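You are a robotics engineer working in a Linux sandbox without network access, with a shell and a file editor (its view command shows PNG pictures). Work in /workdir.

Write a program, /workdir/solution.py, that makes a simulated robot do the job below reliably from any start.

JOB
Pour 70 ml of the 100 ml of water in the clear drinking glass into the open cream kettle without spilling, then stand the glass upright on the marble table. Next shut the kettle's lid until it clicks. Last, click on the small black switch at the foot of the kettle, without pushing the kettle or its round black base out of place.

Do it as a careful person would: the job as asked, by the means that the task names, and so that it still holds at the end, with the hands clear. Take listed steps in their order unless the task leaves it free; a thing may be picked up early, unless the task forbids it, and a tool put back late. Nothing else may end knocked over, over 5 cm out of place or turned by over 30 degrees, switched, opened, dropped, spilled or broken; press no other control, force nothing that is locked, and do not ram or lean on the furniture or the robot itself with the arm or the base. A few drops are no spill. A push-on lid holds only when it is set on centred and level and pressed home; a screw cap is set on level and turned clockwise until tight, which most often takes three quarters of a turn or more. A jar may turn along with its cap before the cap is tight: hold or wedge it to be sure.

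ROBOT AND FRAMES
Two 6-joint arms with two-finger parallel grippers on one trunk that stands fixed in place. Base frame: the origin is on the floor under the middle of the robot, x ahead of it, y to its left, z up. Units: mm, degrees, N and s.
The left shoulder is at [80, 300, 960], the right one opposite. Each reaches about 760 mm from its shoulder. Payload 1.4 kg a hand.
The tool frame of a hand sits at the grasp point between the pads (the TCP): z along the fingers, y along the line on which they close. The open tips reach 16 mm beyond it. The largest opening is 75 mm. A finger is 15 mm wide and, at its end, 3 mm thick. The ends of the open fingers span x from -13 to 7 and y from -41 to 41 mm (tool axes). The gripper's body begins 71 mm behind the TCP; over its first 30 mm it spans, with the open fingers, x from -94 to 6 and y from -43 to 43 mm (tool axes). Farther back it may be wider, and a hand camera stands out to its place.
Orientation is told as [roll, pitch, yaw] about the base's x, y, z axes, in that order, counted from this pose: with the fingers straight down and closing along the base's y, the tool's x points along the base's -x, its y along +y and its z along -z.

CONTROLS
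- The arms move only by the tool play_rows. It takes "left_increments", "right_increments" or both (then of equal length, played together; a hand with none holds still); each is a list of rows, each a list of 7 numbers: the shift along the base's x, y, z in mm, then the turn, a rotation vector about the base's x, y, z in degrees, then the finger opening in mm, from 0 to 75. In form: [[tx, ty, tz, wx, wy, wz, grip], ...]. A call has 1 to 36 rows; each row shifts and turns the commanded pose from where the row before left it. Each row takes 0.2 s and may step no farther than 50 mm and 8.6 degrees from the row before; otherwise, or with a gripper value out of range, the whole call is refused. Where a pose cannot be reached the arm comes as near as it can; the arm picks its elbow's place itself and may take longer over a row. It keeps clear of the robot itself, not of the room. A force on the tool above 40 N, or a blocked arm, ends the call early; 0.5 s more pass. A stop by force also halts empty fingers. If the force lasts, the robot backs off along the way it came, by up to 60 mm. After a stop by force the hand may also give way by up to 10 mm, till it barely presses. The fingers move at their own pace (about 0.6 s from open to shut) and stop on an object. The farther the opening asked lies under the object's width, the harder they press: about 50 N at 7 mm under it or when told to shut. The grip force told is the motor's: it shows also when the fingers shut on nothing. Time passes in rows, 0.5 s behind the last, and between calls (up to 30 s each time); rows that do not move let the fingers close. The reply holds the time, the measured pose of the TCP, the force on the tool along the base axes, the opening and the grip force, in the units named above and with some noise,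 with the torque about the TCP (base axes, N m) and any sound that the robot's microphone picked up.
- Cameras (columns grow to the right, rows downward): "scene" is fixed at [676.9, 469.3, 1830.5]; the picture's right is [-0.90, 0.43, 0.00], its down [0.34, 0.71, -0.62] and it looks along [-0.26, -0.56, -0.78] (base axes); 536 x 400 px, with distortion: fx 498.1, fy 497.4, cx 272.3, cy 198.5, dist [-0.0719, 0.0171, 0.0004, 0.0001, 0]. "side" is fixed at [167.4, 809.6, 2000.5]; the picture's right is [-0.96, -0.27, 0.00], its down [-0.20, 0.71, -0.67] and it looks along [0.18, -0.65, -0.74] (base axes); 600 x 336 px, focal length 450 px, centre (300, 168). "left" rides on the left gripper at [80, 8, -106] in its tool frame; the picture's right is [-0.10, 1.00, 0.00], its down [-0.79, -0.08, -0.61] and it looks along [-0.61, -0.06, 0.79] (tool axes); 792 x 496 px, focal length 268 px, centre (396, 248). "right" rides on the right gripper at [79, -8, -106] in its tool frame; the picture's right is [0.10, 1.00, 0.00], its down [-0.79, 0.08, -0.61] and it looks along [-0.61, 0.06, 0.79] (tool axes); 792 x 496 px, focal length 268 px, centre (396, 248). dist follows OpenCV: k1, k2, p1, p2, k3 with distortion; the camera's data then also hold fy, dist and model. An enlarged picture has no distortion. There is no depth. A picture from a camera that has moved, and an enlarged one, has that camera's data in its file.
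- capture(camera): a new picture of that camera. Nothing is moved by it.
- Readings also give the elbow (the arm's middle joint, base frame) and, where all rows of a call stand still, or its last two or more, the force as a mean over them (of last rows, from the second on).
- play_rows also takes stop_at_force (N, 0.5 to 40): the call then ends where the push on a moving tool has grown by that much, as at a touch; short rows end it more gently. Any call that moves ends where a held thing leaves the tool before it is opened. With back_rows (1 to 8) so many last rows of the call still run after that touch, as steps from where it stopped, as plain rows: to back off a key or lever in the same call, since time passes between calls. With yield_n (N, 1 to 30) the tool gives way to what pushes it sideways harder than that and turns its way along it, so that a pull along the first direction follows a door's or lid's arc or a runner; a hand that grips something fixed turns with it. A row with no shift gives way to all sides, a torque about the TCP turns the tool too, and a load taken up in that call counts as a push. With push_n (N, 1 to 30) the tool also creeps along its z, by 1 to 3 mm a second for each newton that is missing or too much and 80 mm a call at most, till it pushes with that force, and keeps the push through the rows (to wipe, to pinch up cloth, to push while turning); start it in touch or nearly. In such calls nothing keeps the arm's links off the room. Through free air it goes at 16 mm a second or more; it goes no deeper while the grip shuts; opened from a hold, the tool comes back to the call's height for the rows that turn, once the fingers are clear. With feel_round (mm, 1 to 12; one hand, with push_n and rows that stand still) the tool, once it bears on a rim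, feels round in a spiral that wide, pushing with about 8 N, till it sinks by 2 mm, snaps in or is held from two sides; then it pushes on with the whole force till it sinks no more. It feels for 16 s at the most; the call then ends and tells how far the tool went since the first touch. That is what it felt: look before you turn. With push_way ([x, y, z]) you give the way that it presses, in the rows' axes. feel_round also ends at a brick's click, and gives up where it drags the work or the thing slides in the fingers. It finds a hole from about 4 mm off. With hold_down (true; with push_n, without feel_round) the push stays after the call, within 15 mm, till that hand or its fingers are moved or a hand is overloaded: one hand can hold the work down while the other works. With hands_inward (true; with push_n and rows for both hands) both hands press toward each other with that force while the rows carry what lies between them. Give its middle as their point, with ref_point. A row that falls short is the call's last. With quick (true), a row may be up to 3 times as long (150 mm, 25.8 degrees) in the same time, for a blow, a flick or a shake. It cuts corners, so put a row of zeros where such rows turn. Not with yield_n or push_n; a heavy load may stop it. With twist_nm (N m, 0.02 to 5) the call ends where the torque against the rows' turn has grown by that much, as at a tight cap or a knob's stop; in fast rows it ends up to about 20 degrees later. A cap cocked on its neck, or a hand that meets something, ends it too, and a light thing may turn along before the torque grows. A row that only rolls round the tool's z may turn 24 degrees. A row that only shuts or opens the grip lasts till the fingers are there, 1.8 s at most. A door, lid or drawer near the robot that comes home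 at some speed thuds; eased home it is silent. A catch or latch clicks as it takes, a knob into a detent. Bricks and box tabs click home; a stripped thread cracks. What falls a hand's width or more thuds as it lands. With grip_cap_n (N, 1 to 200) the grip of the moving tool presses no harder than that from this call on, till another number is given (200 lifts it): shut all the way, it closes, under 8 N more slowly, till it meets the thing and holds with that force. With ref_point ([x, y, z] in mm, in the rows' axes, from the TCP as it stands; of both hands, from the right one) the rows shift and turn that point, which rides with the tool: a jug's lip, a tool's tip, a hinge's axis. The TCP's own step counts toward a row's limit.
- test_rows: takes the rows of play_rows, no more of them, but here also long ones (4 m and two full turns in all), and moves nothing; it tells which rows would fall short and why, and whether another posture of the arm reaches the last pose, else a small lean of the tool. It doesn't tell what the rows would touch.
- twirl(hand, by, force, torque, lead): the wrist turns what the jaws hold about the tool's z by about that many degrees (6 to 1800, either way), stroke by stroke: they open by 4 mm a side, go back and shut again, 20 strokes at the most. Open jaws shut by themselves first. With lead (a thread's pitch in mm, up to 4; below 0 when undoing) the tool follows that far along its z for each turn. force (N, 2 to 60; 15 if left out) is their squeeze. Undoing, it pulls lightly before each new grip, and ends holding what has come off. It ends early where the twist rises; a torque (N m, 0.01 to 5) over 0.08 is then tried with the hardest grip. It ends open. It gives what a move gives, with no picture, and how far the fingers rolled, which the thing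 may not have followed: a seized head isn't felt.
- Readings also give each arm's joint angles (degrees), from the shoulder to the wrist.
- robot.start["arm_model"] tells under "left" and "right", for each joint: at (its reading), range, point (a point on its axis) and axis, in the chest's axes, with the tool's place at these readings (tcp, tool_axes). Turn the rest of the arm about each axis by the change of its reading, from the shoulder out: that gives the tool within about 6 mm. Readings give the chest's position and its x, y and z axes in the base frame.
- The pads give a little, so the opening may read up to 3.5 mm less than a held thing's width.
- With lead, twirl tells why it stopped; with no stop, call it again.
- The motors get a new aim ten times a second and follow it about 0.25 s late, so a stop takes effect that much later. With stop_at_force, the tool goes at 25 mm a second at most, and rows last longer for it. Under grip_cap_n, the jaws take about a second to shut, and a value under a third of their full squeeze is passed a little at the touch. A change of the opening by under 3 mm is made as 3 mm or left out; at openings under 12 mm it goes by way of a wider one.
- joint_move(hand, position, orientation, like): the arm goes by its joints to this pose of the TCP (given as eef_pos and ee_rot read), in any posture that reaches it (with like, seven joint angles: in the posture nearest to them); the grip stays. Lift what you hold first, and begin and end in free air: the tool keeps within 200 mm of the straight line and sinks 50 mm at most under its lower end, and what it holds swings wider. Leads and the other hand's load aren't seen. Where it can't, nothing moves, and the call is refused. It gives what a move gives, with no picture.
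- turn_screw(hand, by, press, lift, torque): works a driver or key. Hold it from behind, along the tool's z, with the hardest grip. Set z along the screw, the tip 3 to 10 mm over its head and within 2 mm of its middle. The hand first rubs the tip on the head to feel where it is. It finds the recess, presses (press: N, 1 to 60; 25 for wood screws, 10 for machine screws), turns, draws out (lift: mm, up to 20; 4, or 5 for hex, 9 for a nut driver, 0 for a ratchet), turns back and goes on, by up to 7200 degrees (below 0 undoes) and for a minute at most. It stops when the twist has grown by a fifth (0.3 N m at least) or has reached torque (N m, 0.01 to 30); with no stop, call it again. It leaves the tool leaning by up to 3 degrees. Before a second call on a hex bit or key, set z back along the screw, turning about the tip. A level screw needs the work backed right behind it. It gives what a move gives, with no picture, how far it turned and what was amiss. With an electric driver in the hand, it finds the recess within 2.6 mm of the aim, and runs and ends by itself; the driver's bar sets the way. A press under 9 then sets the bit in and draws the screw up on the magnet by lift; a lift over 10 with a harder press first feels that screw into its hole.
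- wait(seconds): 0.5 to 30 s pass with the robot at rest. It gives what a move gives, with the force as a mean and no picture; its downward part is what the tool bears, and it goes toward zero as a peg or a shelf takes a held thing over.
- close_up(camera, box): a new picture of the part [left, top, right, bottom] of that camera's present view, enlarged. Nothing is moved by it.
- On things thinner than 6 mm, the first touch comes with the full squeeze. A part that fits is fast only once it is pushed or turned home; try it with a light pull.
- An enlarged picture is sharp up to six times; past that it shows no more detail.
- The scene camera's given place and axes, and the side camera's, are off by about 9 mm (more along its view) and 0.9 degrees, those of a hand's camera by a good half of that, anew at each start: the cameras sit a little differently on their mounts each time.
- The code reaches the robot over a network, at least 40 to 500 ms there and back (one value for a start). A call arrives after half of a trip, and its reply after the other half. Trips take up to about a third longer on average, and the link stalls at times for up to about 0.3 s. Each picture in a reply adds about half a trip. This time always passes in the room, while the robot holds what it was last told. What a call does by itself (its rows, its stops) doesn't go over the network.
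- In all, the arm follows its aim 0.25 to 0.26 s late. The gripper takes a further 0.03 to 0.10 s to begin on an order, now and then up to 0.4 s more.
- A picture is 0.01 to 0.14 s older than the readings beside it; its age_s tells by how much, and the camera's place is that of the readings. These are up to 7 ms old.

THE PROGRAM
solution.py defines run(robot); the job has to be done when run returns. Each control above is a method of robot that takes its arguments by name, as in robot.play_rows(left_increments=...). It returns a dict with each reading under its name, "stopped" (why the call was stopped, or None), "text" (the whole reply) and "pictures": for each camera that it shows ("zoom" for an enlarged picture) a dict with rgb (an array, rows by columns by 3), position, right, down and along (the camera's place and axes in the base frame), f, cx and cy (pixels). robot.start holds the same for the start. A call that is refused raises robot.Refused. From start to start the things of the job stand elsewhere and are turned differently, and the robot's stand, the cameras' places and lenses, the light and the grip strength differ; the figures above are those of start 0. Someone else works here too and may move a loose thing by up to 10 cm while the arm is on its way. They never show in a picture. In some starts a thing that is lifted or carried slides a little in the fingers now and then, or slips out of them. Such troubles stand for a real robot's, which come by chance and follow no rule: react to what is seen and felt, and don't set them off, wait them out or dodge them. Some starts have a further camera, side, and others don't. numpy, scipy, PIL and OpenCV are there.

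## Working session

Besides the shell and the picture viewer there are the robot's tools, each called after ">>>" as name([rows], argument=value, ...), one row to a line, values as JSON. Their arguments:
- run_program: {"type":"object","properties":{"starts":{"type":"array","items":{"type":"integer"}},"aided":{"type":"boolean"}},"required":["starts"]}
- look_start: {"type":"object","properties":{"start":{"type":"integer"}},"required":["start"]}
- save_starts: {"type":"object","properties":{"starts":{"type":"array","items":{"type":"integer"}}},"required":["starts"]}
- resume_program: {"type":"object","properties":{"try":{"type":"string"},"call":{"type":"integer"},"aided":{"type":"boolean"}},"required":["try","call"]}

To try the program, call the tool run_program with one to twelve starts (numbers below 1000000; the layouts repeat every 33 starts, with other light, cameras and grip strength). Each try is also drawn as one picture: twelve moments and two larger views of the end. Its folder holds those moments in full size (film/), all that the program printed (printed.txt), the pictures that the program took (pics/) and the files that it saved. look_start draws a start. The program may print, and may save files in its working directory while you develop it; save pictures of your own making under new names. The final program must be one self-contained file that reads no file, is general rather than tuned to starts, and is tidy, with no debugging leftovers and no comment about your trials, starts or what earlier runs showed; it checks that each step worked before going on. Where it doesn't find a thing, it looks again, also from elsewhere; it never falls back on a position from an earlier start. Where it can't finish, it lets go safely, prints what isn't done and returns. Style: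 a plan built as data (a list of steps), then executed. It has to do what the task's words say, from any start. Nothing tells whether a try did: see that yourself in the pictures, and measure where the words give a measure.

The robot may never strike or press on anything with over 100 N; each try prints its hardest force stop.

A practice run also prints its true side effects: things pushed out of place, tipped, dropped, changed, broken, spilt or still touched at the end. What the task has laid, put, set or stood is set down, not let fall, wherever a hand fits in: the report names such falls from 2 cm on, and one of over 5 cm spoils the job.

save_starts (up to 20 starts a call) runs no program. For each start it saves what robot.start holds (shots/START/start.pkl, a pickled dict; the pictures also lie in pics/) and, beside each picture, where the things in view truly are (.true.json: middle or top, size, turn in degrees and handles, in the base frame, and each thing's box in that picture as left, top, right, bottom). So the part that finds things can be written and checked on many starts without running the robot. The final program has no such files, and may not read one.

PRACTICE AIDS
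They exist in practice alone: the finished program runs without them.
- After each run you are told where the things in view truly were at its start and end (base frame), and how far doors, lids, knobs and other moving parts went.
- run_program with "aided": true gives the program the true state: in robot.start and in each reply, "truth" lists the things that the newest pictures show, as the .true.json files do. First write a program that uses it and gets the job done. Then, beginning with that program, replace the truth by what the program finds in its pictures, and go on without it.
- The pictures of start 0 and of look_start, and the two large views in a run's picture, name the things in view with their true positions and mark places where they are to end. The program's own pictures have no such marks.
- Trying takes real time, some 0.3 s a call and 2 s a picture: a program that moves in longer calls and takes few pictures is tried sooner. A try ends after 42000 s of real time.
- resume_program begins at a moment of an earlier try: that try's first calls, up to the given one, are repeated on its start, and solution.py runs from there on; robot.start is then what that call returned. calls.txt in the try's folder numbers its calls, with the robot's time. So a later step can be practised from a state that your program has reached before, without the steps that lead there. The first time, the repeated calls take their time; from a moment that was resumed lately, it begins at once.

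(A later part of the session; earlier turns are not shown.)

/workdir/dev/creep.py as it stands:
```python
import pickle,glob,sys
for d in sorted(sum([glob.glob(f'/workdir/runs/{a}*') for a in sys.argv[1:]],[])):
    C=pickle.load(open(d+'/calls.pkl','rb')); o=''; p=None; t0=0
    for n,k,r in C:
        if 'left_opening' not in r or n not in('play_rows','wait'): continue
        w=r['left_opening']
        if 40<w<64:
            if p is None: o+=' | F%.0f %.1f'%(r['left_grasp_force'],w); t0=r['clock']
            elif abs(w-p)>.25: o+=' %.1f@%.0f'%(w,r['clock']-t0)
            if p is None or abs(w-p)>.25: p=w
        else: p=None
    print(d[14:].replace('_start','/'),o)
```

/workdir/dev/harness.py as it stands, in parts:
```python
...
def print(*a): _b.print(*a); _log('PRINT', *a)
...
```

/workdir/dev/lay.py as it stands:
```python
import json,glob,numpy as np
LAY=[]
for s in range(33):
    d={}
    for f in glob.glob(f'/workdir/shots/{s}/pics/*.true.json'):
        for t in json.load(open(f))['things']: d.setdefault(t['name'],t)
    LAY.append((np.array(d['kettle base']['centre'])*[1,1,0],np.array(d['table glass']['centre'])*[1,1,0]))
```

```bash
cd /workdir/dev; cat p1_geom.py p2_shapes.py
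```

```text
"""Pour a measured amount from a glass into a kettle, shut the lid and switch the kettle on.

The things are found by fitting the outlines of simple solids to the pictures. The fixed
camera gives their rough places. Before each touch a hand's own camera measures them again,
because the arm's readings are some millimetres and degrees off. Units: mm, degrees, N, ml.
"""
from collections import Counter
from dataclasses import dataclass
from functools import cache
from itertools import combinations, product
from typing import Callable

import cv2
import numpy as np
from scipy.spatial import ConvexHull
from scipy.spatial.transform import Rotation

# ---------------------------------------------------------------- geometry

AHEAD, LEFT, UP = np.eye(3)
FINGERS_DOWN = np.diag([-1.0, 1.0, -1.0])


def turn(vector):
    """The rotation matrix of a rotation vector."""
    return Rotation.from_rotvec(np.radians(vector)).as_matrix()


def turn_vector(matrix):
    return np.degrees(Rotation.from_matrix(matrix).as_rotvec())


def unit(vector):
    return vector / np.linalg.norm(vector, axis=-1, keepdims=True)


def heading(azimuth):
    """The level direction that lies so many degrees to the left of x."""
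    return np.array([np.cos(np.radians(azimuth)), np.sin(np.radians(azimuth)), 0.0])


def azimuth_of(vector):
    return np.degrees(np.arctan2(vector[1], vector[0]))


def angle_between(a, b):
    return np.degrees(np.arccos(np.clip(unit(a) @ unit(b), -1, 1)))


def pointing(azimuth, dip):
    """Tool axes for fingers that point along azimuth, dip degrees down, and close level."""
    return turn([0, 0, azimuth]) @ turn([0, dip - 90, 0]) @ FINGERS_DOWN


class Pose:
    """A place and a set of axes. Called on points, it maps them out of its frame."""

    def __init__(self, place=(0, 0, 0), axes=np.eye(3)):
        self.place = np.array(place, float)
        self.axes = np.array(axes, float)

    def __call__(self, points):
        return np.asarray(points, float) @ self.axes.T + self.place

    def __matmul__(self, inner):
        return Pose(self(inner.place), self.axes @ inner.axes)

    def inverse(self):
        return Pose(-self.axes.T @ self.place, self.axes.T)

    def shifted(self, shift):
        return Pose(self.place + shift, self.axes)

    def turned(self, vector, about):
        spin = turn(vector)
        return Pose(about + spin @ (self.place - about), spin @ self.axes)

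    def __sub__(self, other):
        """The shift and the turn that lead here from the other pose."""
        return np.r_[self.place - other.place, turn_vector(self.axes @ other.axes.T)]

    def __add__(self, change):
        return Pose(self.place + change[:3], turn(change[3:]) @ self.axes)


def steps_through(poses, stride):
    """Poses along the straight ways between these, stride mm or a fifth as many degrees apart."""
    steps = []
    for start, end in zip(poses, poses[1:]):
        change = end - start
        count = int(np.ceil(max(np.linalg.norm(change[:3]), 5 * np.linalg.norm(change[3:])) / stride - 1e-6))
        steps += [start + change * (index + 1) / count for index in range(count)]
    return steps or poses[-1:]


def grid(directions, reaches, steps):
    """Shifts on a grid: along each direction, so far either way in such steps."""
    marks = [np.arange(-reach, reach + step / 2, step) for reach, step in zip(reaches, steps)]
    return np.array(list(product(*marks))) @ np.asarray(directions)


# ---------------------------------------------------------------- the shapes of things

class Solid:
    """A convex piece of a thing. Its look tells what to expect at its outline."""

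    def __init__(self, look, *corners):
        hull = ConvexHull(np.vstack(corners))
        self.look = look
        self.corners = hull.points[hull.vertices]
        self.faces = np.unique(hull.equations.round(4), axis=0)

    def at(self, pose):
        return Solid(self.look, pose(self.corners))

    def gap(self, points):
        """How far the points lie outside at the least; negative inside."""
        return (points @ self.faces[:, :3].T + self.faces[:, 3]).max(axis=1)

    def first_hit(self, origin, rays):
        """Where along each ray the solid begins; infinite for a miss."""
        slope = rays @ self.faces[:, :3].T
        where = -(self.faces[:, :3] @ origin + self.faces[:, 3]) / np.where(slope == 0, 1e-12, slope)
        enter = np.where(slope < 0, where, 0).max(axis=1)
        leave = np.where(slope >= 0, where, np.inf).min(axis=1)
        return np.where(enter < leave, enter, np.inf)


def ring(z, radius, first=0, last=360, count=49):
    return np.array([radius * heading(a) + z * UP for a in np.linspace(first, last, count)])


def block(xs, ys, zs):
    return np.array([[x, y, z] for x in xs for y in ys for z in zs], float)


def rounded(xs, ys, zs, radius, edge):
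    """A block with upright edges rounded by radius, and upper and lower edges by edge."""
    points = []
    for x, y, first in ((xs[1] - radius, ys[1] - radius, 0), (xs[0] + radius, ys[1] - radius, 90),
                        (xs[0] + radius, ys[0] + radius, 180), (xs[1] - radius, ys[0] + radius, 270)):
        for lean in np.radians([0, 30, 60, 90]):
            for z in (zs[0] + edge * (1 - np.sin(lean)), zs[1] - edge * (1 - np.sin(lean))):
                points.append(ring(z, radius - edge * (1 - np.cos(lean)), first, first + 90, 5) + [x, y, 0])
    return np.vstack(points)


def rod(start, end, radius):
    """The corners of a round rod that lies in a plane of constant x or constant z."""
    along = unit(np.subtract(end, start, dtype=float))
    first = unit(np.cross(along, [1, 0, 0] if abs(along[0]) < 0.3 else UP))
    circle = ring(0, radius, count=17)[:, :2] @ np.array([first, np.cross(along, first)])
    return np.vstack([circle + start - 2 * along, circle + end + 2 * along])


def tube(look, radius, *points):
    return [Solid(look, rod(a, b, radius)) for a, b in zip(points, points[1:])]


# The site's frame stands on the table under the kettle's axis, with y toward the spout.
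KETTLE_TOP = 212
LID_OPEN = 82
SWITCH_ON = 14


def lid_frame(angle):
    """On the lid's hinge: y runs across the lid, z out of its top."""
    return Pose([0, -62, 215], turn([angle, 0, 0]))


def switch_frame(angle):
    """On the switch's pivot: x runs out along the paddle."""
    return Pose(axes=turn([0, 0, 209.7])) @ Pose([73, 0, 38], turn([0, angle, 0]))


def lid_solids(angle):
    disc = np.vstack([ring(-4.5, 52), ring(-2.5, 58.8), ring(0.5, 58.8), ring(6, 36)])
    knob = np.vstack([ring(16, 10, count=13), ring(21, 11, count=13), ring(24, 6, count=13)])
    return [Solid("dark", np.minimum(disc, [99, 42, 99]) + [0, 61.5, 0]).at(lid_frame(angle)),
            Solid("dark", knob + [0, 75.4, 0]).at(lid_frame(angle))]


def switch_solids(angle):
    return [Solid("dark", block([25.3, 53], [-12.3, 12.3], [-2.7, 1.4])).at(switch_frame(angle)),
            Solid("dark", block([0, 30], [-5, 5], [-2, 2])).at(switch_frame(angle))]


# The base, the dark foot, the body, the gauge, the mouth, the spout and the handle.
KETTLE_BODY = [
    Solid("dark", ring(0, 89.5), ring(23.5, 89.5)),
    Solid("dark", ring(16, 79.4), ring(32, 79.4)),
    Solid("cream", ring(32, 79.4), ring(120, 70.5), ring(207.6, 58.6)),
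    Solid("dark", ring(50, 78.4, 158.7, 176.5, 5), ring(120, 71.3, 157.8, 177.4, 5), ring(160, 65.9, 157, 178.2, 5)),
    Solid("dark", ring(211, 55.8), ring(211.3, 55.8)),
    Solid("vague", ring(170, 63, 80, 100, 3), ring(213, 60, 60, 120, 3), block([-8, 8], [78], [215])),
    *tube("dark", 10.4, [0, -62, 192.5], [0, -107.7, 192.5], [0, -125.6, 174.6], [0, -125.6, 75.2],
          [0, -107.7, 57.3], [0, -76, 57.3]),
]


def kettle_solids(lid, switch=0):
    return KETTLE_BODY + lid_solids(lid) + switch_solids(switch)


def hand_solids(opening):
    """The fingers, the gripper's body and its motor in the tool's frame."""
    finger = np.vstack([block([-9, 7], [-1, 3], [16]), block([9.5], [-1, 23], [-50, -69]),
                        [[-88, 0, -57], [-88, 20, -69]]]) + [0, opening / 2, 0]
    return [Solid("vague", finger), Solid("vague", finger * [1, -1, 1]),
            Solid("vague", block([-94, 10], [-46, 46], [-101, -62])),
            Solid("vague", np.vstack([ring(-100, 32, count=13), ring(-190, 32, count=13)]) + [-44, 0, 0])]


# Edges of the left hand's open fingers as its camera sees them; the right hand is its mirror image.
FINGER_EDGES = [
    [[-36.5, 37.5, -27.3], [-8.1, 37.5, 15.8], [6.9, 36, 11.8], [7.9, 59.1, -50.9], [7.9, 59.1, -68],
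     [-26.5, 59.1, -68]],
    [[7.5, 2, -63.4], [7.5, 22, -63.4]],
    [[-21.5, -61, -61.8], [9.9, -61, -61.7], [6.9, -36, 11.8], [-8.1, -37.5, 15.8], [-41.5, -37.5, -34.9]],
]


@cache
def hand_points(opening):
    """Points all over a hand and its camera, to measure the room round them."""
    *flat, motor = (solid.corners for solid in hand_solids(opening))
    camera = [[83 + x, y, -112 + z] for y in (-20, 0, 20) for x, z in ((18, 0), (-18, 0), (0, 18), (0, -18), (-45, 5))]
    between = [a + share * (b - a) for corners in flat for a, b in combinations(corners, 2)
               for share in (0.25, 0.5, 0.75)]
    return np.vstack([*flat, between, motor, motor * [1, 1, 0] + [0, 0, -145], camera])


# The sandwich press, in a frame on the table under its middle, with the handle toward -x.
PRESS = [
    Solid("red", rounded([-124, 123], [-150, 150], [8, 43], 19, 15)),
    Solid("red", rounded([-123, 123], [-150, 150], [72, 118], 21, 21)),
    Solid("black", block([-115, 120], [-140, 140], [45, 75])),
    Solid("vague", block([-138, -120], [-122, -102], [14, 42])),
    *tube("dark", 11, [-125, -106, 84], [-160, -106, 84], [-177, -90, 84], [-177, 90, 84],
          [-160, 106, 84], [-125, 106, 84]),
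]

# The table's top, in a frame on its front edge.
SLAB = Solid("marble", block([0, 790], [-700, 900], [-36, 0]))

# The glass, in a frame under the middle of its foot.
GLASS_TOP = 90
GLASS_FLOOR = 7.2
GLASS = Solid("glass", ring(0, 24.1), ring(GLASS_TOP, 29.4))
GLASS_POINTS = np.vstack([ring(z, 24.5 + z / 17, count=17) for z in (0, 30, 60, GLASS_TOP)])


def bore(height):
    """The glass's inner radius."""
    return np.interp(height, [GLASS_FLOOR, GLASS_TOP], [22.4, 27.7])


def volume_up_to(level):
    low, high = bore(GLASS_FLOOR), bore(level)
    return np.pi * (level - GLASS_FLOOR) * (low ** 2 + low * high + high ** 2) / 3000


def volume_kept(tilt):
    """What stays in the glass when it is tilted so far."""
    heights = np.linspace(GLASS_FLOOR, GLASS_TOP, 200)
    shore = bore(GLASS_TOP) - (GLASS_TOP - heights) / np.tan(np.radians(tilt))
    arc = np.arccos(np.clip(shore / bore(heights), -1, 1))
    areas = bore(heights) ** 2 * (arc - np.sin(2 * arc) / 2)
    return areas.mean() * (GLASS_TOP - GLASS_FLOOR) / 1000


def tilt_keeping(volume):
    tilts = np.arange(89, 5, -0.5)
    return float(np.interp(volume, [volume_kept(tilt) for tilt in tilts], tilts))
```

```bash
cd /workdir/dev; cat p3_vision.py p4_find.py
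```

```text
# ---------------------------------------------------------------- outlines in pictures

# What changes on crossing an outline outward: the weights of log red, green and blue,
# then the weight of a change of any kind.
CONTRASTS = {
    "dark": [1.2, 1.2, 1.2, 0],
    "red": [-5, 3, 2, 0],
    "cream": [0, 0, 0, 4],
    "marble": [4, 0, -4, 0],
    "glass": [14, -12, 0, 1.5],
}


class View:
    """A picture with its camera. Pixel (0, 0) is the middle of the first pixel."""

    def __init__(self, picture):
        self.place = np.array(picture["position"], float)
        self.axes = unit(np.array([picture["right"], picture["down"], picture["along"]], float))
        self.focal = np.array([picture["f"], picture.get("fy", picture["f"])])
        self.centre = np.array([picture["cx"], picture["cy"]]) - 0.5
        self.warp = np.array(picture.get("dist", [0, 0]), float)[:2]
        self.light = np.log(picture["rgb"].astype(np.float32) + 16)
        self.size = np.array(self.light.shape[1::-1])
        self.open = np.ones(self.light.shape[:2], np.float32)
        self.slopes = {}

    @property
    def camera(self):
        return Pose(self.place, self.axes.T)

    def put(self, camera):
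        self.place, self.axes = camera.place, camera.axes.T

    def across(self, point):
        """Two directions across the ray to a point, then the ray's own."""
        ray = unit(point - self.place)
        side = unit(np.cross(self.axes[1], ray))
        return np.array([side, np.cross(ray, side), ray])

    def box_round(self, point, half):
        """The part of the picture that shows so many millimetres round a point."""
        middle = (self.size - 1) / 2
        reach = middle * min(half * self.focal[0] / max(self.depth(point), half) / middle[1], 1)
        centre = np.clip(self.project(point), reach, 2 * middle - reach)
        return [int(edge) for edge in (*(centre - reach), *(centre + reach))]

    def depth(self, points):
        return (points - self.place) @ self.axes[2]

    def project(self, points):
        local = (np.asarray(points, float) - self.place) @ self.axes.T
        flat = local[..., :2] / np.maximum(local[..., 2:], 1.0)
        spread = np.minimum((flat ** 2).sum(-1, keepdims=True), 1.5)
        return self.centre + self.focal * flat * (1 + self.warp[0] * spread + self.warp[1] * spread ** 2)

    def shows(self, pixels, border=2):
        return ((pixels > border) & (pixels < self.size - 1 - border)).all(-1)

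    def cover(self, solids, pose):
        """Disregard what these solids hide."""
        for solid in solids:
            pixels = np.clip(self.project(pose(solid.corners)), -2e4, 2e4).astype(np.int32)
            cv2.fillConvexPoly(self.open, cv2.convexHull(pixels), 0)
            cv2.polylines(self.open, [cv2.convexHull(pixels)], True, 0, 5)
        self.slopes = {}

    def change(self, pixels, normals, blur):
        """The step in log colour across each pixel along its normal."""
        if blur not in self.slopes:
            soft = cv2.GaussianBlur(self.light, (0, 0), blur)
            scale = 2.5 * np.hypot(blur, 0.7) * self.open[..., None]
            self.slopes[blur] = [np.gradient(soft, axis=axis) * scale for axis in (1, 0)]
        places = pixels.astype(np.float32)
        across, down = (cv2.remap(slope, places, None, cv2.INTER_LINEAR) for slope in self.slopes[blur])
        return across * normals[..., :1] + down * normals[..., 1:]


@dataclass
class Outline:
    """Points on expected edges, their outward normals in the picture and their contrasts."""
    points: np.ndarray
    normals: np.ndarray
    contrasts: np.ndarray

    def __len__(self):
        return len(self.points)

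    def __getitem__(self, chosen):
        return Outline(self.points[chosen], self.normals[chosen], self.contrasts[chosen])

    @staticmethod
    def joined(parts):
        parts = [Outline(np.zeros((0, 3)), np.zeros((0, 2)), np.zeros((0, 4))), *parts]
        return Outline(*(np.vstack([getattr(part, name) for part in parts])
                         for name in ("points", "normals", "contrasts")))

    def response(self, view, pixels, blur):
        """How well the picture shows each edge at the given pixels (trials by points by 2)."""
        change = view.change(pixels, self.normals, blur)
        tone = change.mean(-1, keepdims=True)
        any_kind = np.sqrt(tone[..., 0] ** 2 + 4 * ((change - tone) ** 2).sum(-1))
        return (change * self.contrasts[:, :3]).sum(-1) + any_kind * self.contrasts[:, 3]


def trace(view, line, contrast, spacing):
    """The outline along a line of points that runs clockwise round the inside in the picture."""
    pixels = view.project(line)
    runs = np.diff(pixels, axis=0)
    length = np.r_[0, np.cumsum(np.linalg.norm(runs, axis=1) + 1e-9)]
    marks = np.arange(spacing / 2, length[-1], max(spacing, length[-1] / 2000))
    piece = np.searchsorted(length, marks) - 1
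    share = (marks - length[piece]) / (length[piece + 1] - length[piece])
    depth = view.depth(line)
    share = share * depth[piece] / (share * depth[piece] + (1 - share) * depth[piece + 1])
    points = line[piece] + share[:, None] * (line[piece + 1] - line[piece])
    normals = unit(runs[piece][:, ::-1] * [1, -1])
    found = Outline(points, normals, np.tile(contrast, (len(points), 1)).astype(float))
    pixels = view.project(points)
    inside = view.shows(pixels)
    column, row = pixels[inside].round().astype(int).T
    return found[inside][view.open[row, column] > 0]


def silhouette(view, corners, contrast, spacing):
    corners = corners[view.depth(corners) > 15]
    if len(corners) < 3:
        return Outline.joined([])
    order = cv2.convexHull(view.project(corners).astype(np.float32), returnPoints=False).ravel()
    return trace(view, corners[np.r_[order, order[0]]], contrast, spacing)


def solids_outline(solids, behind=(), spacing=4):
    """The function that tells which edges these solids show in a view at a pose.

    The solids given as behind only hide edges or rob them of their contrast.
    """
    shown = [index for index, solid in enumerate(solids) if solid.look in CONTRASTS]
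    solids = [*solids, *behind]
    looks = np.array([solid.look for solid in solids] + ["nothing"])

    def outline(view, pose):
        parts = [silhouette(view, pose(solids[i].corners), CONTRASTS[looks[i]], spacing) for i in shown]
        owner = np.repeat(shown, [len(part) for part in parts])
        edges = Outline.joined(parts)
        aside = edges.normals @ view.axes[:2] * (view.depth(edges.points) / view.focal[0])[:, None]
        rays = (np.vstack([edges.points - 0.5 * aside, edges.points + aside]) - view.place) @ pose.axes
        hits = [solid.first_hit(pose.inverse()(view.place), rays) for solid in solids]
        inner, outer = np.argmin(hits + [np.full(len(rays), 1e9)], axis=0).reshape(2, -1)
        edges.contrasts[(looks[owner] == "cream") & (looks[outer] == "dark")] = -np.array(CONTRASTS["dark"])
        return edges[(inner == owner) & (looks[outer] != looks[owner]) & (looks[outer] != "vague")]

    return outline


@dataclass
class Match:
    pose: Pose
    score: float
    count: int


def grade(view, outline, pose, blur=1.0):
    """The share of the outline that the picture bears out at this pose."""
    edges = outline(view, pose)
    if len(edges) < 8:
        return Match(pose, 0.0, len(edges))
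    pixels = view.project(edges.points) + blur * np.array([-1, 0, 1])[:, None, None] * edges.normals
    response = edges.response(view, pixels, blur).max(axis=0)
    return Match(pose, float(np.clip(response, 0, 1).mean()), len(edges))


def sweep(view, outline, poses, shifts, blur, keep, apart=15):
    """Try each pose at each shift. Returns the best few that lie apart."""
    trials = []
    for pose in poses:
        edges = outline(view, pose)
        if len(edges) >= 8:
            pixels = view.project(edges.points + shifts[:, None])
            scores = np.tanh(edges.response(view, pixels, blur)).sum(axis=1) / (len(edges) + 20)
            trials += [(scores[i], pose.shifted(shifts[i])) for i in np.argsort(-scores)[:60]]
    best = []
    for _, pose in sorted(trials, key=lambda trial: -trial[0]):
        if len(best) < keep and all(np.linalg.norm(pose.place - other.place) > apart for other in best):
            best.append(pose)
    return best


def refine(view, outline, pose, prior, about, spread, reaches=(10, 10, 6, 6, 4, 4, 2.5, 2.5, 2.5)):
    """Pull the outline onto the picture's edges, searching within fewer and fewer pixels.

    The pose may leave the prior by spread: three shifts, then three turns about a point.
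    """
    stiffness = np.diag(1 / np.r_[spread[:3], np.radians(spread[3:])] ** 2)
    for reach in reaches:
        edges = outline(view, pose)
        if len(edges) < 8:
            break
        blur = max(0.8, reach / 5)
        offsets = np.linspace(-reach, reach, 21)[:, None]
        pixels = view.project(edges.points)
        response = np.maximum(edges.response(view, pixels + offsets[..., None] * edges.normals, blur), 0)
        peak = response.max(axis=0)
        odds = (response / (peak + 1e-6)) ** 3 * np.exp(-1.5 * (offsets / reach) ** 2) + 1e-6
        odds /= odds.sum(axis=0)
        miss = (odds * offsets).sum(axis=0)
        trust = np.tanh(peak) ** 2 / ((odds * (offsets - miss) ** 2).sum(axis=0) + blur ** 2)
        pull = np.stack([((view.project(edges.points + 0.1 * way) - pixels) * edges.normals).sum(1) / 0.1
                         for way in np.eye(3)], axis=1)
        moved = pose @ prior.inverse()
        pivot = moved(about)
        slopes = np.hstack([pull, np.cross(edges.points - pivot, pull)])
        strayed = np.r_[pivot - about, np.radians(turn_vector(moved.axes))]
        step = np.zeros(6)
        for _ in range(3):
            weighted = slopes.T * (0.5 * trust / (1 + ((miss - slopes @ step) / (0.4 * reach)) ** 2))
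            step = np.linalg.solve(weighted @ slopes + stiffness, weighted @ miss - stiffness @ strayed)
        pose = pose.turned(np.degrees(step[3:]), pivot).shifted(step[:3])
    return grade(view, outline, pose)


def best_of(matches):
    return max(matches, key=lambda match: match.score * min(match.count / 60, 1), default=Match(Pose(), 0.0, 0))


# ---------------------------------------------------------------- finding the things

TABLE_HEIGHT = 860
ON_TABLE = [60, 60, 2.5, 0.7, 0.7, 5]


def fit_fingers(view, side, tool):
    """The camera's pose in the tool, from the open fingers, which the readings put at tool."""
    lines = [np.array(line, float) for line in FINGER_EDGES]
    if side == "right":
        lines = [line[::-1] * [1, -1, 1] for line in lines]

    def outline(view, pose):
        return Outline.joined([trace(view, pose(line), CONTRASTS["dark"], 4) for line in lines])

    guesses = sweep(view, outline, [tool], grid(view.axes, (14, 14, 27), (2, 2, 3)), 3, 3, apart=8)
    fingers = best_of([refine(view, outline, guess, tool, view.place, [6, 6, 8, 0.4, 0.4, 0.4]) for guess in guesses])
    return Match(fingers.pose.inverse() @ view.camera, fingers.score, fingers.count)


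def search_kettle(view, lid):
    """Search the whole table within the arms' reach, in a view in the base frame."""
    outline = solids_outline(kettle_solids(lid), spacing=5)
    middles = np.array([620, 0, TABLE_HEIGHT]) + grid([AHEAD, LEFT], (110, 220), (220, 220))
    poses = [Pose(middle, turn([0, 0, yaw])) for middle in middles for yaw in (-30, 0, 30)]
    guesses = sweep(view, outline, poses, grid([AHEAD, LEFT], (112, 112), (7, 7)), 2.5, 4, apart=25)
    return best_of([refine(view, outline, guess, guess, guess.place, [30, 30, 12, 1, 1, 20]) for guess in guesses])


def square_to_room(view):
    """The small turn that lays the site's axes along the room's straight edges, and its doubt."""
    down, across = np.gradient(cv2.GaussianBlur(view.light.mean(-1), (0, 0), 1.3))
    xx, xy, yy = (cv2.GaussianBlur(term, (0, 0), 3) for term in (across ** 2, across * down, down ** 2))
    straight = (np.hypot(xx - yy, 2 * xy) > 0.93 * (xx + yy)) & (np.hypot(across, down) > 0.012)
    row, column = np.nonzero(straight & (cv2.erode(view.open, np.ones((15, 15)), borderValue=0) > 0))
    slant = np.arctan2(2 * xy, xx - yy)[row, column] / 2
    rays = unit(np.c_[(np.c_[column, row] - view.centre) / view.focal, np.ones(len(row))]) @ view.axes
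    planes = unit(np.cross(rays, np.c_[-np.sin(slant), np.cos(slant), 0 * slant] @ view.axes))
    spin = np.zeros(3)
    for width in np.radians([4, 4, 3, 3, 2, 2, 1.5, 1, 1, 0.7, 0.7, 0.7]):
        axes = turn(spin).T
        miss = (axes @ planes.T).ravel()
        weights = np.exp(-0.5 * (miss / width) ** 2) * (abs(axes @ rays.T).ravel() < 0.92)
        slopes = np.vstack([np.cross(axis, planes) for axis in axes])
        firmness = slopes.T * weights @ slopes + 15 * np.eye(3)
        spin -= np.linalg.solve(firmness, slopes.T * weights @ np.degrees(miss) + 15 * spin)
    return spin, 10 * np.sqrt(np.diag(np.linalg.inv(firmness)))


def fit_site(view, outline, reach):
    """How far the site lies from where this view expects it."""
    spin, doubt = square_to_room(view)
    prior = Pose().turned(spin, view.place)
    shifts = grid(view.across(100 * UP), (reach, reach, reach), (3, 3, reach))
    guesses = [prior, *sweep(view, outline, [prior], shifts, 3, 3, apart=10)]
    spread = [*[6 + reach / 3] * 3, *(doubt * [1, 1, 3])]
    return best_of([refine(view, outline, guess, prior, view.place, spread) for guess in guesses])


def find_table_edge(view):
    """The frame on the table's front edge, which runs along the site's y."""
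    def outline(view, pose):
        near = Solid("marble", np.clip(SLAB.corners, -400, 400))
        edges = silhouette(view, pose(near.corners), CONTRASTS["marble"], 4)
        return edges[abs(pose.inverse()(edges.points)[:, 0]) < 0.5]

    poses = [Pose(x * AHEAD) for x in range(-380, -100, 40)]
    guesses = sweep(view, outline, poses, grid([AHEAD], [20], [2]), 1.5, 3)
    return best_of([refine(view, outline, guess, guess, guess.place, [10, 0.1, 0.1, 0.1, 0.1, 2], (6, 4, 3, 3))
                    for guess in guesses])


def find_press(view, kettle):
    outline = solids_outline(PRESS)
    poses = [Pose(middle) for middle in np.array([50, 380, 0]) + grid([AHEAD, LEFT], (80, 80), (80, 80))]
    view.cover(kettle, Pose())
    guesses = sweep(view, outline, poses, grid([AHEAD, LEFT], (40, 40), (5, 5)), 3, 2, apart=25)
    return best_of([refine(view, outline, guess, guess, guess.place, [30, 30, 3, 1, 1, 8]) for guess in guesses])


def glass_outline(view, pose):
    """The glass's silhouette, the lower edge of its water and the near side of its rim."""
    eye = pose.inverse()(view.place)
    facing = azimuth_of(eye) + (0 if eye[2] > GLASS_FLOOR else 180)
    way = 1 if eye[2] > GLASS_FLOOR else -1
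    arcs = [ring(7.4, 21.4, facing + 70 * way, facing - 70 * way, 29)]
    if eye[2] > GLASS_TOP + 10:
        arcs.append(ring(GLASS_TOP, 27.7, facing - 70, facing + 70, 29))
    spacing = np.clip(2 * view.focal[0] / np.linalg.norm(eye), 2, 5)
    return Outline.joined([silhouette(view, pose(GLASS.corners), CONTRASTS["glass"], spacing),
                           *(trace(view, pose(arc), CONTRASTS["glass"], spacing) for arc in arcs)])


def guess_glass(view, around, reach, free):
    """The likeliest free places of a glass that stands within reach of a point, best first."""
    poses = [Pose(around + shift) for shift in grid([AHEAD, LEFT], [reach * 2 / 3] * 2, [reach * 2 / 3] * 2)]
    guesses = sweep(view, glass_outline, poses, grid([AHEAD, LEFT], [reach / 3] * 2, (4, 2)), 1.5, 14, apart=20)
    matches = [refine(view, glass_outline, guess, guess, guess.place, ON_TABLE, (5, 4, 3, 2.5))
               for guess in guesses if free(guess.place)]
    return [match.pose for match in sorted(matches, key=lambda match: -match.score * min(match.count / 60, 1))]


def fit_glass(view, prior, spread, reach, about=45):
    """Fit the glass near its prior pose, from several distances."""
    middle = prior(about * UP)
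    scale = view.focal[0] / view.depth(middle)
    shifts = grid(view.across(middle), (reach, reach, 1.5 * reach), (1, 1, reach / 4))
    guesses = sweep(view, glass_outline, [prior], shifts, round(max(1.5, 0.7 * scale), 1), 4, apart=5)
    reaches = np.maximum(np.round(scale * np.array([2.5, 2.5, 1.5, 1.5, 1, 1])), 2.5)
    return best_of([refine(view, glass_outline, guess, prior, middle, spread, reaches) for guess in guesses])


def measure_water(view, glass):
    """The volume in a standing glass, from the dark ellipse of its surface; None if none stands out."""
    levels = np.arange(GLASS_FLOOR + 4, GLASS_TOP - 6, 0.2)
    scores = np.zeros(len(levels))
    for index, level in enumerate(levels):
        edge = trace(view, glass(ring(level, bore(level) - 0.9)[::-1]), CONTRASTS["dark"], 5)
        if len(edge) > 20:
            scores[index] = np.tanh(2.5 * edge.response(view, view.project(edge.points)[None], 1.5)).mean()
    level = levels[scores.argmax()]
    return float(volume_up_to(level)) if scores.max() > max(0.2, 2 * scores[abs(levels - level) > 4].max()) else None


def measure_angle(view, part_at, angles):
    """The angle at which a hinged part of the kettle fits a close-up best; None if it fits at none."""
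    body = solids_outline(KETTLE_BODY, part_at(angles[0]))
    kettle = refine(view, body, Pose(), Pose(), view.place, [2, 2, 2, 0.05, 0.05, 0.05], (8, 6, 4, 3)).pose
    scores = []
    for angle in angles:
        edges = solids_outline(part_at(angle), KETTLE_BODY)(view, kettle)
        response = edges.response(view, view.project(edges.points)[None], 2.5) if len(edges) > 20 else np.zeros(1)
        scores.append(np.tanh(response).mean())
    return float(angles[np.argmax(scores)]) if max(scores) > 0.25 else None
```

```bash
cd /workdir/dev; python3 creep.py 013 014 015; grep -n -E "^==|#[0-9]+ t|fit_glass|squared|TRUE|true_tilt|water" /workdir/runs/016_start122/log.txt | grep -v close_up | cut -c1-200 | sed -n 14,125p
```

```text
013/66  | F50 56.3 | F50 52.1 51.7@48
013/67  | F52 52.7 52.4@28
013/68  | F50 57.1 | F50 52.1 50.8@3 50.2@38
013/70  | F57 57.3 | F57 52.8 52.5@52
013/71  | F55 51.8 51.4@22
013/74  | F52 51.0 50.7@20
014/71  | F55 51.1
014/73  | F58 53.1 52.8@21
014/74  | F52 51.0
014/86  | F56 50.7 50.0@15 49.6@22 49.0@30 48.3@40 47.9@44
014/93  | F58 51.4 51.0@10 50.6@58
014/97  | F60 52.4
015/101  | F50 57.0 | F50 50.8 50.0@34
015/102  | F59 56.0 | F59 51.1 50.7@10 49.8@24
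015/105  | F57 56.7 | F57 53.0
015/108  | F50 57.5 | F50 53.7 53.2@9 52.9@49
015/111  | F57 52.3 51.9@2 50.7@9 50.3@33
015/112 
015/117  | F52 57.5 58.8@6 | F52 50.8 50.5@46
015/120  | F58 56.4 56.1@14 | F58 53.4
015/121  | F56 55.8 | F56 50.8 50.2@46
015/122  | F55 54.7 | F55 51.8 50.4@16 49.2@43
27:  #11 capture left TRUE glass [-35. 138.  45.] tilt 0
31:      fit_glass 0.68 n271 centre [-35.  138.5  45.8] lean 0.7 moved [-0.7  0.3  0.8  0.7  0.2 -1.2] (0.5s)
32:      measure_water 100.61582617069607 (0.1s)
33:== move the glass into the open
35:  #13 t20.6 l n4 at [-90.6 134.7  88.4] miss [-1.3  0.4  1.  -0.1  0.1  0.1] lift 0.0 open 71.0 F [0.6 1.2 2.5]  
36:  #14 capture left TRUE glass [-35. 138.  45.] tilt 0
40:      fit_glass 0.74 n236 centre [-35.1 138.4  44.8] lean 0.4 moved [ 0.1 -1.  -0.2 -0.4 -0.1  1.1] (0.5s)
42:  #16 t23.9 l n1 at [-90.  135.   84.3] miss [-1.   1.7 -3.   0.3  0.3  0.1] lift 0.0 open 71.0 F [-3.7  3.  -0.2]  
43:  #17 t25.0 l n1 at [-88.6 131.7  88.7] miss [ 0.5 -1.7  1.3 -0.3 -0.2  0.1] lift 0.0 open 71.0 F [-1.9  1.8 -0.2]  
44:  #18 t27.2 l n6 at [-34.8 134.1  63. ] miss [ 0.2 -4.1  1.  -0.2  0.  -0.3] lift 0.0 open 71.0 F [-6.4  2.3  0.9]  
45:  #19 t28.3 l n1 at [-33.  138.1  64. ] miss [ 2.  -0.1  2.  -0.1 -0.4 -0.1] lift 0.0 open 71.0 F [ 0.  -0.7  1. ]  
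46:  #20 t29.4 l n1 at [-35.6 137.9  61.1] miss [-0.6 -0.2 -0.8  0.1 -0.   0.1] lift 0.0 open 71.0 F [ 2.7 -1.9  0.1]  
47:  #21 capture left TRUE glass [-35. 138.  45.] tilt 0
49:      fit_glass 0.79 n237 centre [-34.4 139.   45.4] lean 1.1 moved [ 1.5  0.8  0.4 -0.1 -1.1 -0.8] (0.2s)
50:      squared held [55.2  0.7 26.3] [-51.9   0.1 -24.2] (0.0s)
51:  #23 t33.0 l n0 at [-36.  138.9  59.6] miss [-1.1  0.2 -2.4  0.   0.2  0.3] lift 0.0 open 54.9 F [ 1.  -0.3  0.2]  
52:  #24 t35.5 l n8 at [-37.1 139.4  68.9] miss [-2.2  0.8 -8.   0.4  1.1  0.5] lift 2.2 open 54.9 F [ 0.9 -0.7 -2.5]  
53:  #25 t37.2 l n1 at [-29.8 137.7  86. ] miss [ 5.5 -1.3  8.9 -0.5 -1.9 -0.4] lift 2.2 open 56.8 F [-0.5 -0.3 -3.8]  
54:  #26 t38.5 l n2 at [-30.9 136.1  85.1] miss [ 4.3 -2.8  8.  -0.9 -1.7  0.1] lift 2.2 open 56.8 F [ 4.  -1.4 -0.2]  
55:  #27 t39.6 l n1 at [-31.2 137.3  84.7] miss [ 4.  -1.6  7.6 -0.8 -1.6  0.2] lift 2.2 open 56.8 F [-1.   0.2 -0.4]  
56:  #28 t40.7 l n1 at [-31.3 137.7  84.4] miss [ 3.9 -1.2  7.3 -0.8 -1.5  0.2] lift 2.2 open 56.8 F [ 2.4 -1.  -0.3]  
58:  #29 t43.5 l n5 at [-99.7 131.9  83.8] miss [ 3.3 -2.   7.5 -0.8 -1.7  0.5] lift 2.2 open 56.8 F [ 4.4 -1.2 -2.5]  
59:  #30 capture left TRUE glass [-97. 133.  46.] tilt 1
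63:      fit_glass 0.51 n233 centre [-100.6  133.7   55.5] lean 3.7 moved [  0.    2.  -11.1   2.2  -1.5  -0.2] (0.5s)
64:      squared held [65.3  2.9 30.9] [-51.2  -2.1 -25.7] (0.0s)
66:  #32 t47.0 l n2 at [-101.7  133.4   83.8] miss [-1.1 -1.  -0.5  0.3 -0.2  0.2] lift 2.2 open 56.8 F [-0.4  0.2 -4.2]  
67:  #33 t50.1 l n10 at [-95.6 132.4  81.9] miss [ 5.4 -2.4 17.4 -0.9 -2.9  0.3] lift 0.0 open 56.8 F [-3.6  1.3  5.3]  
68:  #34 t51.2 l n1 at [-98.1 131.9  82.9] miss [ 2.5 -2.6  0.9 -0.6 -0.8 -0.1] lift 0.0 open 56.8 F [-0.1  0.1 -3.3]  
69:  #35 t53.4 l n0 at [-101.1  133.    79.3] miss [-0.6 -1.4 -2.6 -0.   0.2 -0.1] lift 0.0 open 74.8 F [-0.1 -0.1 -2.5]  
70:  #36 t55.3 l n5 at [-153.8  130.2  108.5] miss [ 0.3 -0.5 -0.3 -0.2 -0.1 -0. ] lift 0.0 open 74.8 F [ 3.5 -1.5  0.5]  
72:  #37 t57.5 l n3 at [-202.9  134.   150.7] miss [-0.7 -0.6 -4.3  0.3  0.5 -0.1] lift 0.0 open 74.8 F [-1.4  0.1 -2. ]  
73:  #38 capture left TRUE glass [-99. 129.  45.] tilt 0
77:      fit_glass 0.71 n267 centre [-99.3 129.7  45.5] lean 0.1 moved [ 3.  -5.   0.5 -0.1 -0.  -0.1] (0.6s)
78:      measure_water 100.61582617069607 (0.1s)
79:== take the glass
81:  #40 t63.0 l n6 at [-160.2  131.    33.5] miss [-1.4  1.4 -2.2  0.2  0.3  0.4] lift 0.0 open 74.8 F [-1.1  1.3  4.6]  
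82:  #41 capture left TRUE glass [-99. 129.  45.] tilt 0
86:      fit_glass 0.79 n104 centre [-92.9 126.3  43.7] lean 0.2 moved [ 6.4 -3.2 -1.3  0.2 -0.1  3.1] (0.3s)
88:  #43 t66.5 l n3 at [-152.3  124.3   37.8] miss [ 0.2 -2.1  2.1 -0.2 -0.3 -0.5] lift 0.0 open 74.8 F [-1.   0.9 -2.1]  
89:  #44 t67.6 l n1 at [-152.7  127.    35.5] miss [-0.3  0.6 -0.2  0.   0.3  0.2] lift 0.0 open 74.8 F [-0.7  0.2  0.3]  
90:  #45 t69.7 l n6 at [-93.4 125.5  28.9] miss [-0.4 -0.9  0.9 -0.1  0.  -0.1] lift 0.0 open 74.8 F [-3.1  1.   1.5]  
91:  #46 capture left TRUE glass [-99. 129.  45.] tilt 0
93:      fit_glass 0.77 n49 centre [-96.  128.1  44.8] lean 0.5 moved [-2.9  2.1 -0.2  0.5 -0.2  0.1] (0.1s)
94:  #48 t71.7 l n1 at [-92.6 127.8  29.1] miss [ 0.4 -0.7  1.1 -0.  -0.1 -0.2] lift 0.0 open 74.8 F [ 0.6 -1.2  2.3]  
95:      squared held [28.9  0.7  3.4] [-56.8  -0.   -7.3] (0.0s)
96:  #49 t74.6 l n0 at [-93.  129.1  25.6] miss [-0.3  0.6 -2.4  0.1  0.1 -0. ] lift 0.0 open 53.0 F [-0.1 -0.6  0.6]  
97:  #50 t77.1 l n8 at [-93.4 130.4  37.3] miss [-1.   2.  -5.6  0.4  0.8  0.1] lift 2.2 open 52.9 F [-1.5 -0.7 -4.4]  
98:  #51 t78.2 l n1 at [-91.2 126.7  46.7] miss [ 2.  -1.9  3.5 -0.3 -0.6 -0.1] lift 2.2 open 52.9 F [-0.1  0.5 -4.4]  
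99:  #52 t79.4 l n1 at [-93.  129.9  40.8] miss [-0.3  1.4 -2.2  0.2  0.3  0.2] lift 2.2 open 52.9 F [ 3.  -1.8 -4.2]  
100:== pour the water
102:  #53 t84.6 l n14 at [-55.3 106.2 257. ] miss [-1.  -1.7 -2.1  0.1  0.4 -0.1] lift 2.2 open 52.8 F [-4.9  0.6 -5.1]  
103:  #54 capture left TRUE glass [-42. 103. 270.] tilt 3
107:      fit_glass 0.84 n189 centre [-44.7 101.2 269.8] lean 3.7 moved [ 0.6 -2.2 -3.7 -3.4 -5.6  2.2] (0.4s)
108:      squared held [32.3 -0.9  5.6] [-55.6   0.6 -13.8] (0.0s)
110:  #56 t91.4 l n18 at [  0.4  53.4 269. ] miss [ 0.4 -0.6 -0.  -0.4  0.2 -0.1] lift 2.2 open 52.8 F [-3.9  2.4 -4.3]  
111:  #57 capture left TRUE glass [  0.  51. 279.] tilt 28
115:      fit_glass 0.73 n182 centre [ -1.   49.2 277.8] lean 27.1 moved [ 1.6 -1.  -1.  -0.9 -0.2 -1.4] (0.4s)
116:      squared held [32.3 -1.5  7.7] [-55.3   1.1 -14.9] (0.0s)
118:  #59 t94.9 l n1 at [  0.1  56.1 264. ] miss [ 1.9 -0.6 -5.8  0.6  0.3  0.1] lift 2.2 open 52.8 F [ 6.9 -2.7  0.5]  
119:  #60 t96.0 l n1 at [ -2.4  56.4 268.6] miss [-0.5 -0.2 -1.2  0.1  0.2  0.2] lift 2.2 open 52.8 F [ 4.2 -1.8 -2.5]  
120:  #61 t99.8 l n13 at [ -1.4  67.5 271.8] miss [-1.6  0.2  4.9 -0.1 -0.  -0. ] lift 2.2 open 52.6 F [ 2.3 -0.8  0.2]  
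121:  #62 capture left TRUE glass [ -3.  58. 276.] tilt 69
125:      fit_glass 0.74 n182 centre [ -5.4  56.1 275.3] lean 68.9 moved [ 1.1 -1.1 -1.1 -1.3 -0.3 -1.7] (0.1s)
126:      true_tilt 68.94137085417715 (0.6s)
127:  #64 t102.5 l n2 at [ -2.1  66.5 274.1] miss [-2.2 -0.1  8.4 -0.2 -0.5  0.2] lift 2.2 open 52.6 F [-1.4  1.7 -1.6]  
128:  #65 capture left TRUE glass [ -4.  57. 277.] tilt 73
132:      fit_glass 0.71 n180 centre [ -3.   52.4 275.5] lean 75.4 moved [ 1.9 -2.5 -0.8  1.3 -0.   1.5] (0.1s)
133:      true_tilt 75.14953054093554 (0.5s)
134:  #68 t109.3 l n10 at [ -2.5  54.  268.7] miss [-0.7 -2.6 -1.1  0.3  0.2 -0.2] lift 1.5 open 52.6 F [ 5.2 -3.1  0.2]  
135:  #69 t111.9 l n8 at [ -8.8  31.  263. ] miss [-2.4 -2.7 -0.2  0.4  0.4 -0.1] lift 1.5 open 52.6 F [ 5.7 -3.5  1.2]  
136:== stand the glass on the table
138:  #70 t117.8 l n19 at [-101.9  135.8  100.7] miss [-0.7  0.4 -2.5  0.2  0.5  0.2] lift 1.5 open 52.6 F [ 0.2 -0.2 -0.3]  
139:  #71 capture left TRUE glass [-102.  140.  117.] tilt 1
143:      fit_glass 0.73 n182 centre [-94.5 137.3 114.5] lean 1.8 moved [ 7.  -2.9  0.3 -0.7 -1.   0.4] (0.4s)
144:      squared held [30.2 -4.1 14.5] [-55.    1.7 -15.9] (0.0s)
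146:  #73 t122.0 l n6 at [-109.4  137.2   42.9] miss [-1.6 -0.5 -2.2  0.1  0.4  0.1] lift 1.5 open 52.6 F [ 1.  -0.6  0.5]  
147:  #74 t123.1 l n1 at [-108.8  137.7   42.9] miss [-1.  -0.  -2.2  0.1  0.4  0. ] lift 1.5 open 52.6 F [-0.6 -0.2 -1.5]  
148:  #75 t124.2 l n1 at [-107.2  137.3   46. ] miss [ 0.7 -0.5  0.8  0.  -0.3 -0.1] lift 1.5 open 52.6 F [-3.   0.  -2.5]  
149:  #76 t127.3 l n10 at [-106.2  136.2   29.6] miss [ 1.8 -1.7  4.4 -0.2 -0.7 -0.3] lift 0.0 open 52.5 F [-0.8 -0.3  2.4]  
150:  #77 t128.4 l n1 at [-106.2  136.5   30.5] miss [ 1.6 -1.3  0.8 -0.  -0.4 -0.3] lift 0.0 open 52.5 F [-0.3  0.4 -2.8]  
151:  #78 t130.6 l n0 at [-106.3  136.4   30.5] miss [ 1.5 -1.4  0.8  0.  -0.4 -0.3] lift 0.0 open 75.0 F [ 0.1 -0.2 -2.7]  
152:  #79 t132.5 l n5 at [-164.6  134.9   46. ] miss [ 0.9 -2.4 -0.3  0.1 -0.1 -0.2] lift 0.0 open 75.0 F [ 2.3 -0.8 -1.8]  
153:== check the water
155:  #80 t135.1 l n5 at [-203.3  131.8  154.2] miss [-1.1 -2.8 -0.8 -0.1  0.3 -0.2] lift 0.0 open 75.0 F [-3.1  2.  -2.7]  
156:  #81 capture left TRUE glass [-111.  137.   45.] tilt 0
160:      fit_glass 0.68 n285 centre [-111.8  138.3   45.7] lean 0.2 moved [-9.6  3.8  0.7  0.1  0.1 -0.7] (0.5s)
161:      measure_water 27.773954233314154 (0.1s)
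163:== look at the lid and the switch
165:  #83 t139.4 l n3 at [-250.8  169.6  188.8] miss [-0.8 -0.4 -1.2 -0.1  0.1  0.1] lift 0.0 open 50.9 F [ 1.2 -0.7 -0.3]  
167:  #84 t142.5 r n7 at [-239.7 -148.8  182.8] miss [ 0.4  1.3 -2.2 -0.2  0.3  0. ] lift 0.0 open 34.9 F [-0.7 -0.9 -0.6]  
168:  #85 capture left TRUE glass [-111.  137.   45.] tilt 0
175:== swing the lid down
176:  #88 capture right TRUE glass [-111.  137.   45.] tilt 0 lid 81.9 sw 0.0
180:  #89 t149.8 r n9 at [ -33.6 -104.6  314.2] miss [-0.5  0.5 -0.3 -0.1  0.1 -0.1] lift 0.0 open 0.0 F [-4.4 -1.9 -4.2]  
181:  #90 capture right TRUE glass [-111.  137.   45.] tilt 0 lid 81.9 sw 0.0
184:  #91 t152.0 r n2 at [ -31.5 -104.2  309.3] miss [ 1.6  1.  -5.2 -0.2  0.4  0. ] lift 0.0 open 0.0 F [2.5 0.5 0.3]  
185:  #92 t153.1 r n1 at [ -32.7 -106.5  316.1] miss [ 0.2 -1.   1.6  0.1 -0.2  0.1] lift 0.0 open 0.0 F [ 2.4  0.2 -0.1]  
186:  #93 t156.9 r n14 at [-33.5  19.7 252.9] miss [-0.5 -1.   0.9 -0.1 -0.1 -0.1] lift 0.0 open 0.0 F [-0.2 -0.3  1. ]  
187:== press the lid till it clicks
189:  #94 t158.5 r n1 at [-33.5  19.7 252.9] miss [-0.5 -1.   0.9 -0.1 -0.1 -0.1] lift 0.0 open 0.0 F [ 0.4 -0.3  2.1]  
190:  #95 t159.7 r n1 at [-32.5  20.5 251.5] miss [ 0.5 -1.1 -0.5 -0.1 -0.  -0. ] lift 0.0 open 0.0 F [-5.8 -3.6 -2.8]  
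191:  #96 capture right TRUE glass [-111.  137.   45.] tilt 0 lid 2.9 sw 0.0
194:  #97 t162.0 r n2 at [-32.5  23.2 248.1] miss [ 0.5  1.5 -4.  -0.2  0.3 -0. ] lift 0.0 open 0.0 F [6.2 3.  1.6]  
195:  #98 t163.1 r n1 at [-33.1  20.9 254.2] miss [-0.2 -0.7  2.2  0.2 -0.2  0.2] lift 0.0 open 0.0 F [3.3 2.4 1.2]  
196:  #99 capture right TRUE glass [-111.  137.   45.] tilt 0 lid 2.9 sw 0.0
199:  #100 t165.5 r n2 at [-34.6  23.6 236. ] miss [-1.5  1.8 -3.2  0.   0.6  0.1] lift 0.0 open 0.0 F [4.1 3.6 1.5]  
200:  #101 t166.6 r n1 at [-32.9  21.2 235.9] miss [ 0.2 -0.5 -3.2 -0.5  0.2  0.1] lift 0.0 open 0.0 F [ 1.4  1.6 -0.6]  
201:  #102 t167.8 r n1 at [-32.6  21.4 242.4] miss [ 0.3 -0.1  3.3  0.2 -0.2 -0.1] lift 0.0 open 0.0 F [ 0.   0.6 -1.9]  
202:  #103 t168.9 r n1 at [-33.3  23.  241.8] miss [-0.4  1.4  2.7  0.4 -0.4  0. ] lift 0.0 open 0.0 F [4.4 3.3 0.6]  
203:  #104 t170.8 r n4 at [-34.7  22.8 230.9] miss [-1.6  1.  -3.3  0.2  0.6  0.4] lift -4.0 open 0.0 F [3.2 2.7 5.8]  
204:  #105 capture right TRUE glass [-111.  137.   45.] tilt 0 lid 2.5 sw 0.0
207:  #106 t173.8 r n4 at [-36.8  22.4 230.5] miss [-3.7  0.7 -3.6  0.1  0.8  0.6] lift -7.5 open 0.0 F [-2.7 -1.5  5.9]  
```

```bash
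cd /workdir/dev; cat rp.py; cat t_tilt2.py | head -60; python3 - <<'E'
from PIL import Image
import glob
d='/workdir/runs/016_start86/pics/'
fs=['031_zoom.png','039_zoom.png','048_zoom.png','056_zoom.png']
ims=[Image.open(d+f) for f in fs]; print([i.size for i in ims])
w,h=ims[0].size
S=Image.new('RGB',(2*w,2*h))
for i,m in enumerate(ims): S.paste(m,((i%2)*w,(i//2)*h))
S.save('/tmp/v/a.png')
E
```

```text
"""offline replay: python3 rp.py RUN [stop_call]; import and use replay(run, hooks)"""
from dv import *
import sys
class Diverged(Exception): pass
class Fake:
    class Refused(Exception): pass
    def __init__(s,run):
        s.dir=f'/workdir/runs/{run}'; s.calls=pickle.load(open(s.dir+'/calls.pkl','rb')); s.i=0
        s.files=sorted(glob.glob(s.dir+'/pics/*.png')); s.files=[f for f in s.files if not os.path.basename(f).startswith('000')]
        s.index={}; k=0
        for i,(n,kw,r) in enumerate(s.calls):
            if n in('capture','close_up'): s.index[i]=s.files[k] if k<len(s.files) else None; k+=1
        s.start=s.calls[0][2]
        for c,p in s.start['pictures'].items(): p['rgb']=cv2.imread(f'{s.dir}/pics/000_{c}.png')[...,::-1].copy()
    def picture(s,i):
        p=dict(list(s.calls[i][2]['pictures'].values())[0]); p['rgb']=cv2.imread(s.index[i])[...,::-1].copy(); return p
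    def truth(s,i):
        T={}
        for c in s.calls[:i+1]:
            for t in c[2].get('truth',[]) or []: T[t['name']]=t
        return T
def arm_of(F,side):
    arm=Arm(F,side); v=arm.view(F.start['pictures'][side]); m=fit_fingers(v,side,arm.tool_in(v)); arm.mount=m.pose
    s=int(F.dir.split('start')[1]); from lay import LAY; arm.site=Pose(LAY[s%33][0]+[0,0,860]); return arm
def sited(F,arm,i,lid=82,sw=0,op=0,reach=36):
    "view of call i (a capture) with the site fitted"
    v=arm.view(F.picture(i)); v.cover(hand_solids(op),arm.tool_in(v))
    m=fit_site(v,solids_outline(kettle_solids(lid,sw)+[q.at(Pose([55,356,0])) for q in PRESS],[SLAB.at(Pose([-157,0,0]))]),reach)
    arm.site=arm.site@m.pose; v.put(m.pose.inverse()@v.camera); return v
from rp import *
import re
from lay import LAY
out=[]
for d in sorted(sum([glob.glob(f'/workdir/runs/{a}*') for a in sys.argv[1:]],[])):
    run=d[14:]; L=open(d+'/log.txt').read()
    if 'true_tilt' not in L: continue
    F=Fake(run); arm=Arm(F,'left'); v=arm.view(F.start['pictures']['left']); arm.mount=fit_fingers(v,'left',arm.tool_in(v)).pose
    K=LAY[int(run.split('start')[1])%33][0]; arm.site=Pose(K+[0,0,860])
    S=L.split('== pour the water')[1].split('== stand')[0]; caps=list(map(int,re.findall(r'#(\d+) capture',S)))
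    left=float(re.findall(r'measure_water (\S+)',L.split('== check the water')[1])[0])
    h=re.findall(r'squared held \[([^]]*)\] \[([^]]*)\]',S)[1]; hp,ha=[np.array(x.split(),float) for x in h]
    held=squared(Pose(hp,np.c_[ha,ha,unit(ha)])); rec=[]
    for k,i in enumerate(caps):
        arm.reply=F.calls[i-1][2]
        if k<2: 
            v=arm.view(F.picture(i)); v.cover(hand_solids(51)+[GLASS.at(held)],arm.tool_in(v)); m=fit_site(v,solids_outline(kettle_solids(82)+[q.at(Pose([55,356,0])) for q in PRESS],[SLAB.at(Pose([-157,0,0]))]),36 if k==0 else 12); arm.site=arm.site@m.pose; continue
        v=arm.view(F.picture(i)); tool=arm.tool_in(v); v.cover(hand_solids(51)+[GLASS.at(held)],tool); spin,doubt=square_to_room(v)
        m=fit_site(v,solids_outline(kettle_solids(82)+[q.at(Pose([55,356,0])) for q in PRESS],[SLAB.at(Pose([-157,0,0]))]),3)
        c=arm.view(F.picture(i+1)); c.cover(hand_solids(75)[2:],arm.tool_in(c)); g=fit_glass(c,tool@held,[3,3,3,2,2,2],4)
        rec.append(dict(i=i,cam=(c.camera.place,c.camera.axes),tool=(tool.place,tool.axes),g=(g.pose.place,g.pose.axes),held=(held.place,held.axes),up=m.pose.axes[:,2],room=turn(spin)[:,2],base=arm.site.axes[2],read=arm.reading().axes,true=F.truth(i)['table glass']['tilt'],t=arm.reply['clock']))
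    out.append((run,left,rec))
pickle.dump(out,open('/tmp/tilt.pkl','wb'))
[(792, 496), (792, 496), (792, 496), (792, 496)]
```

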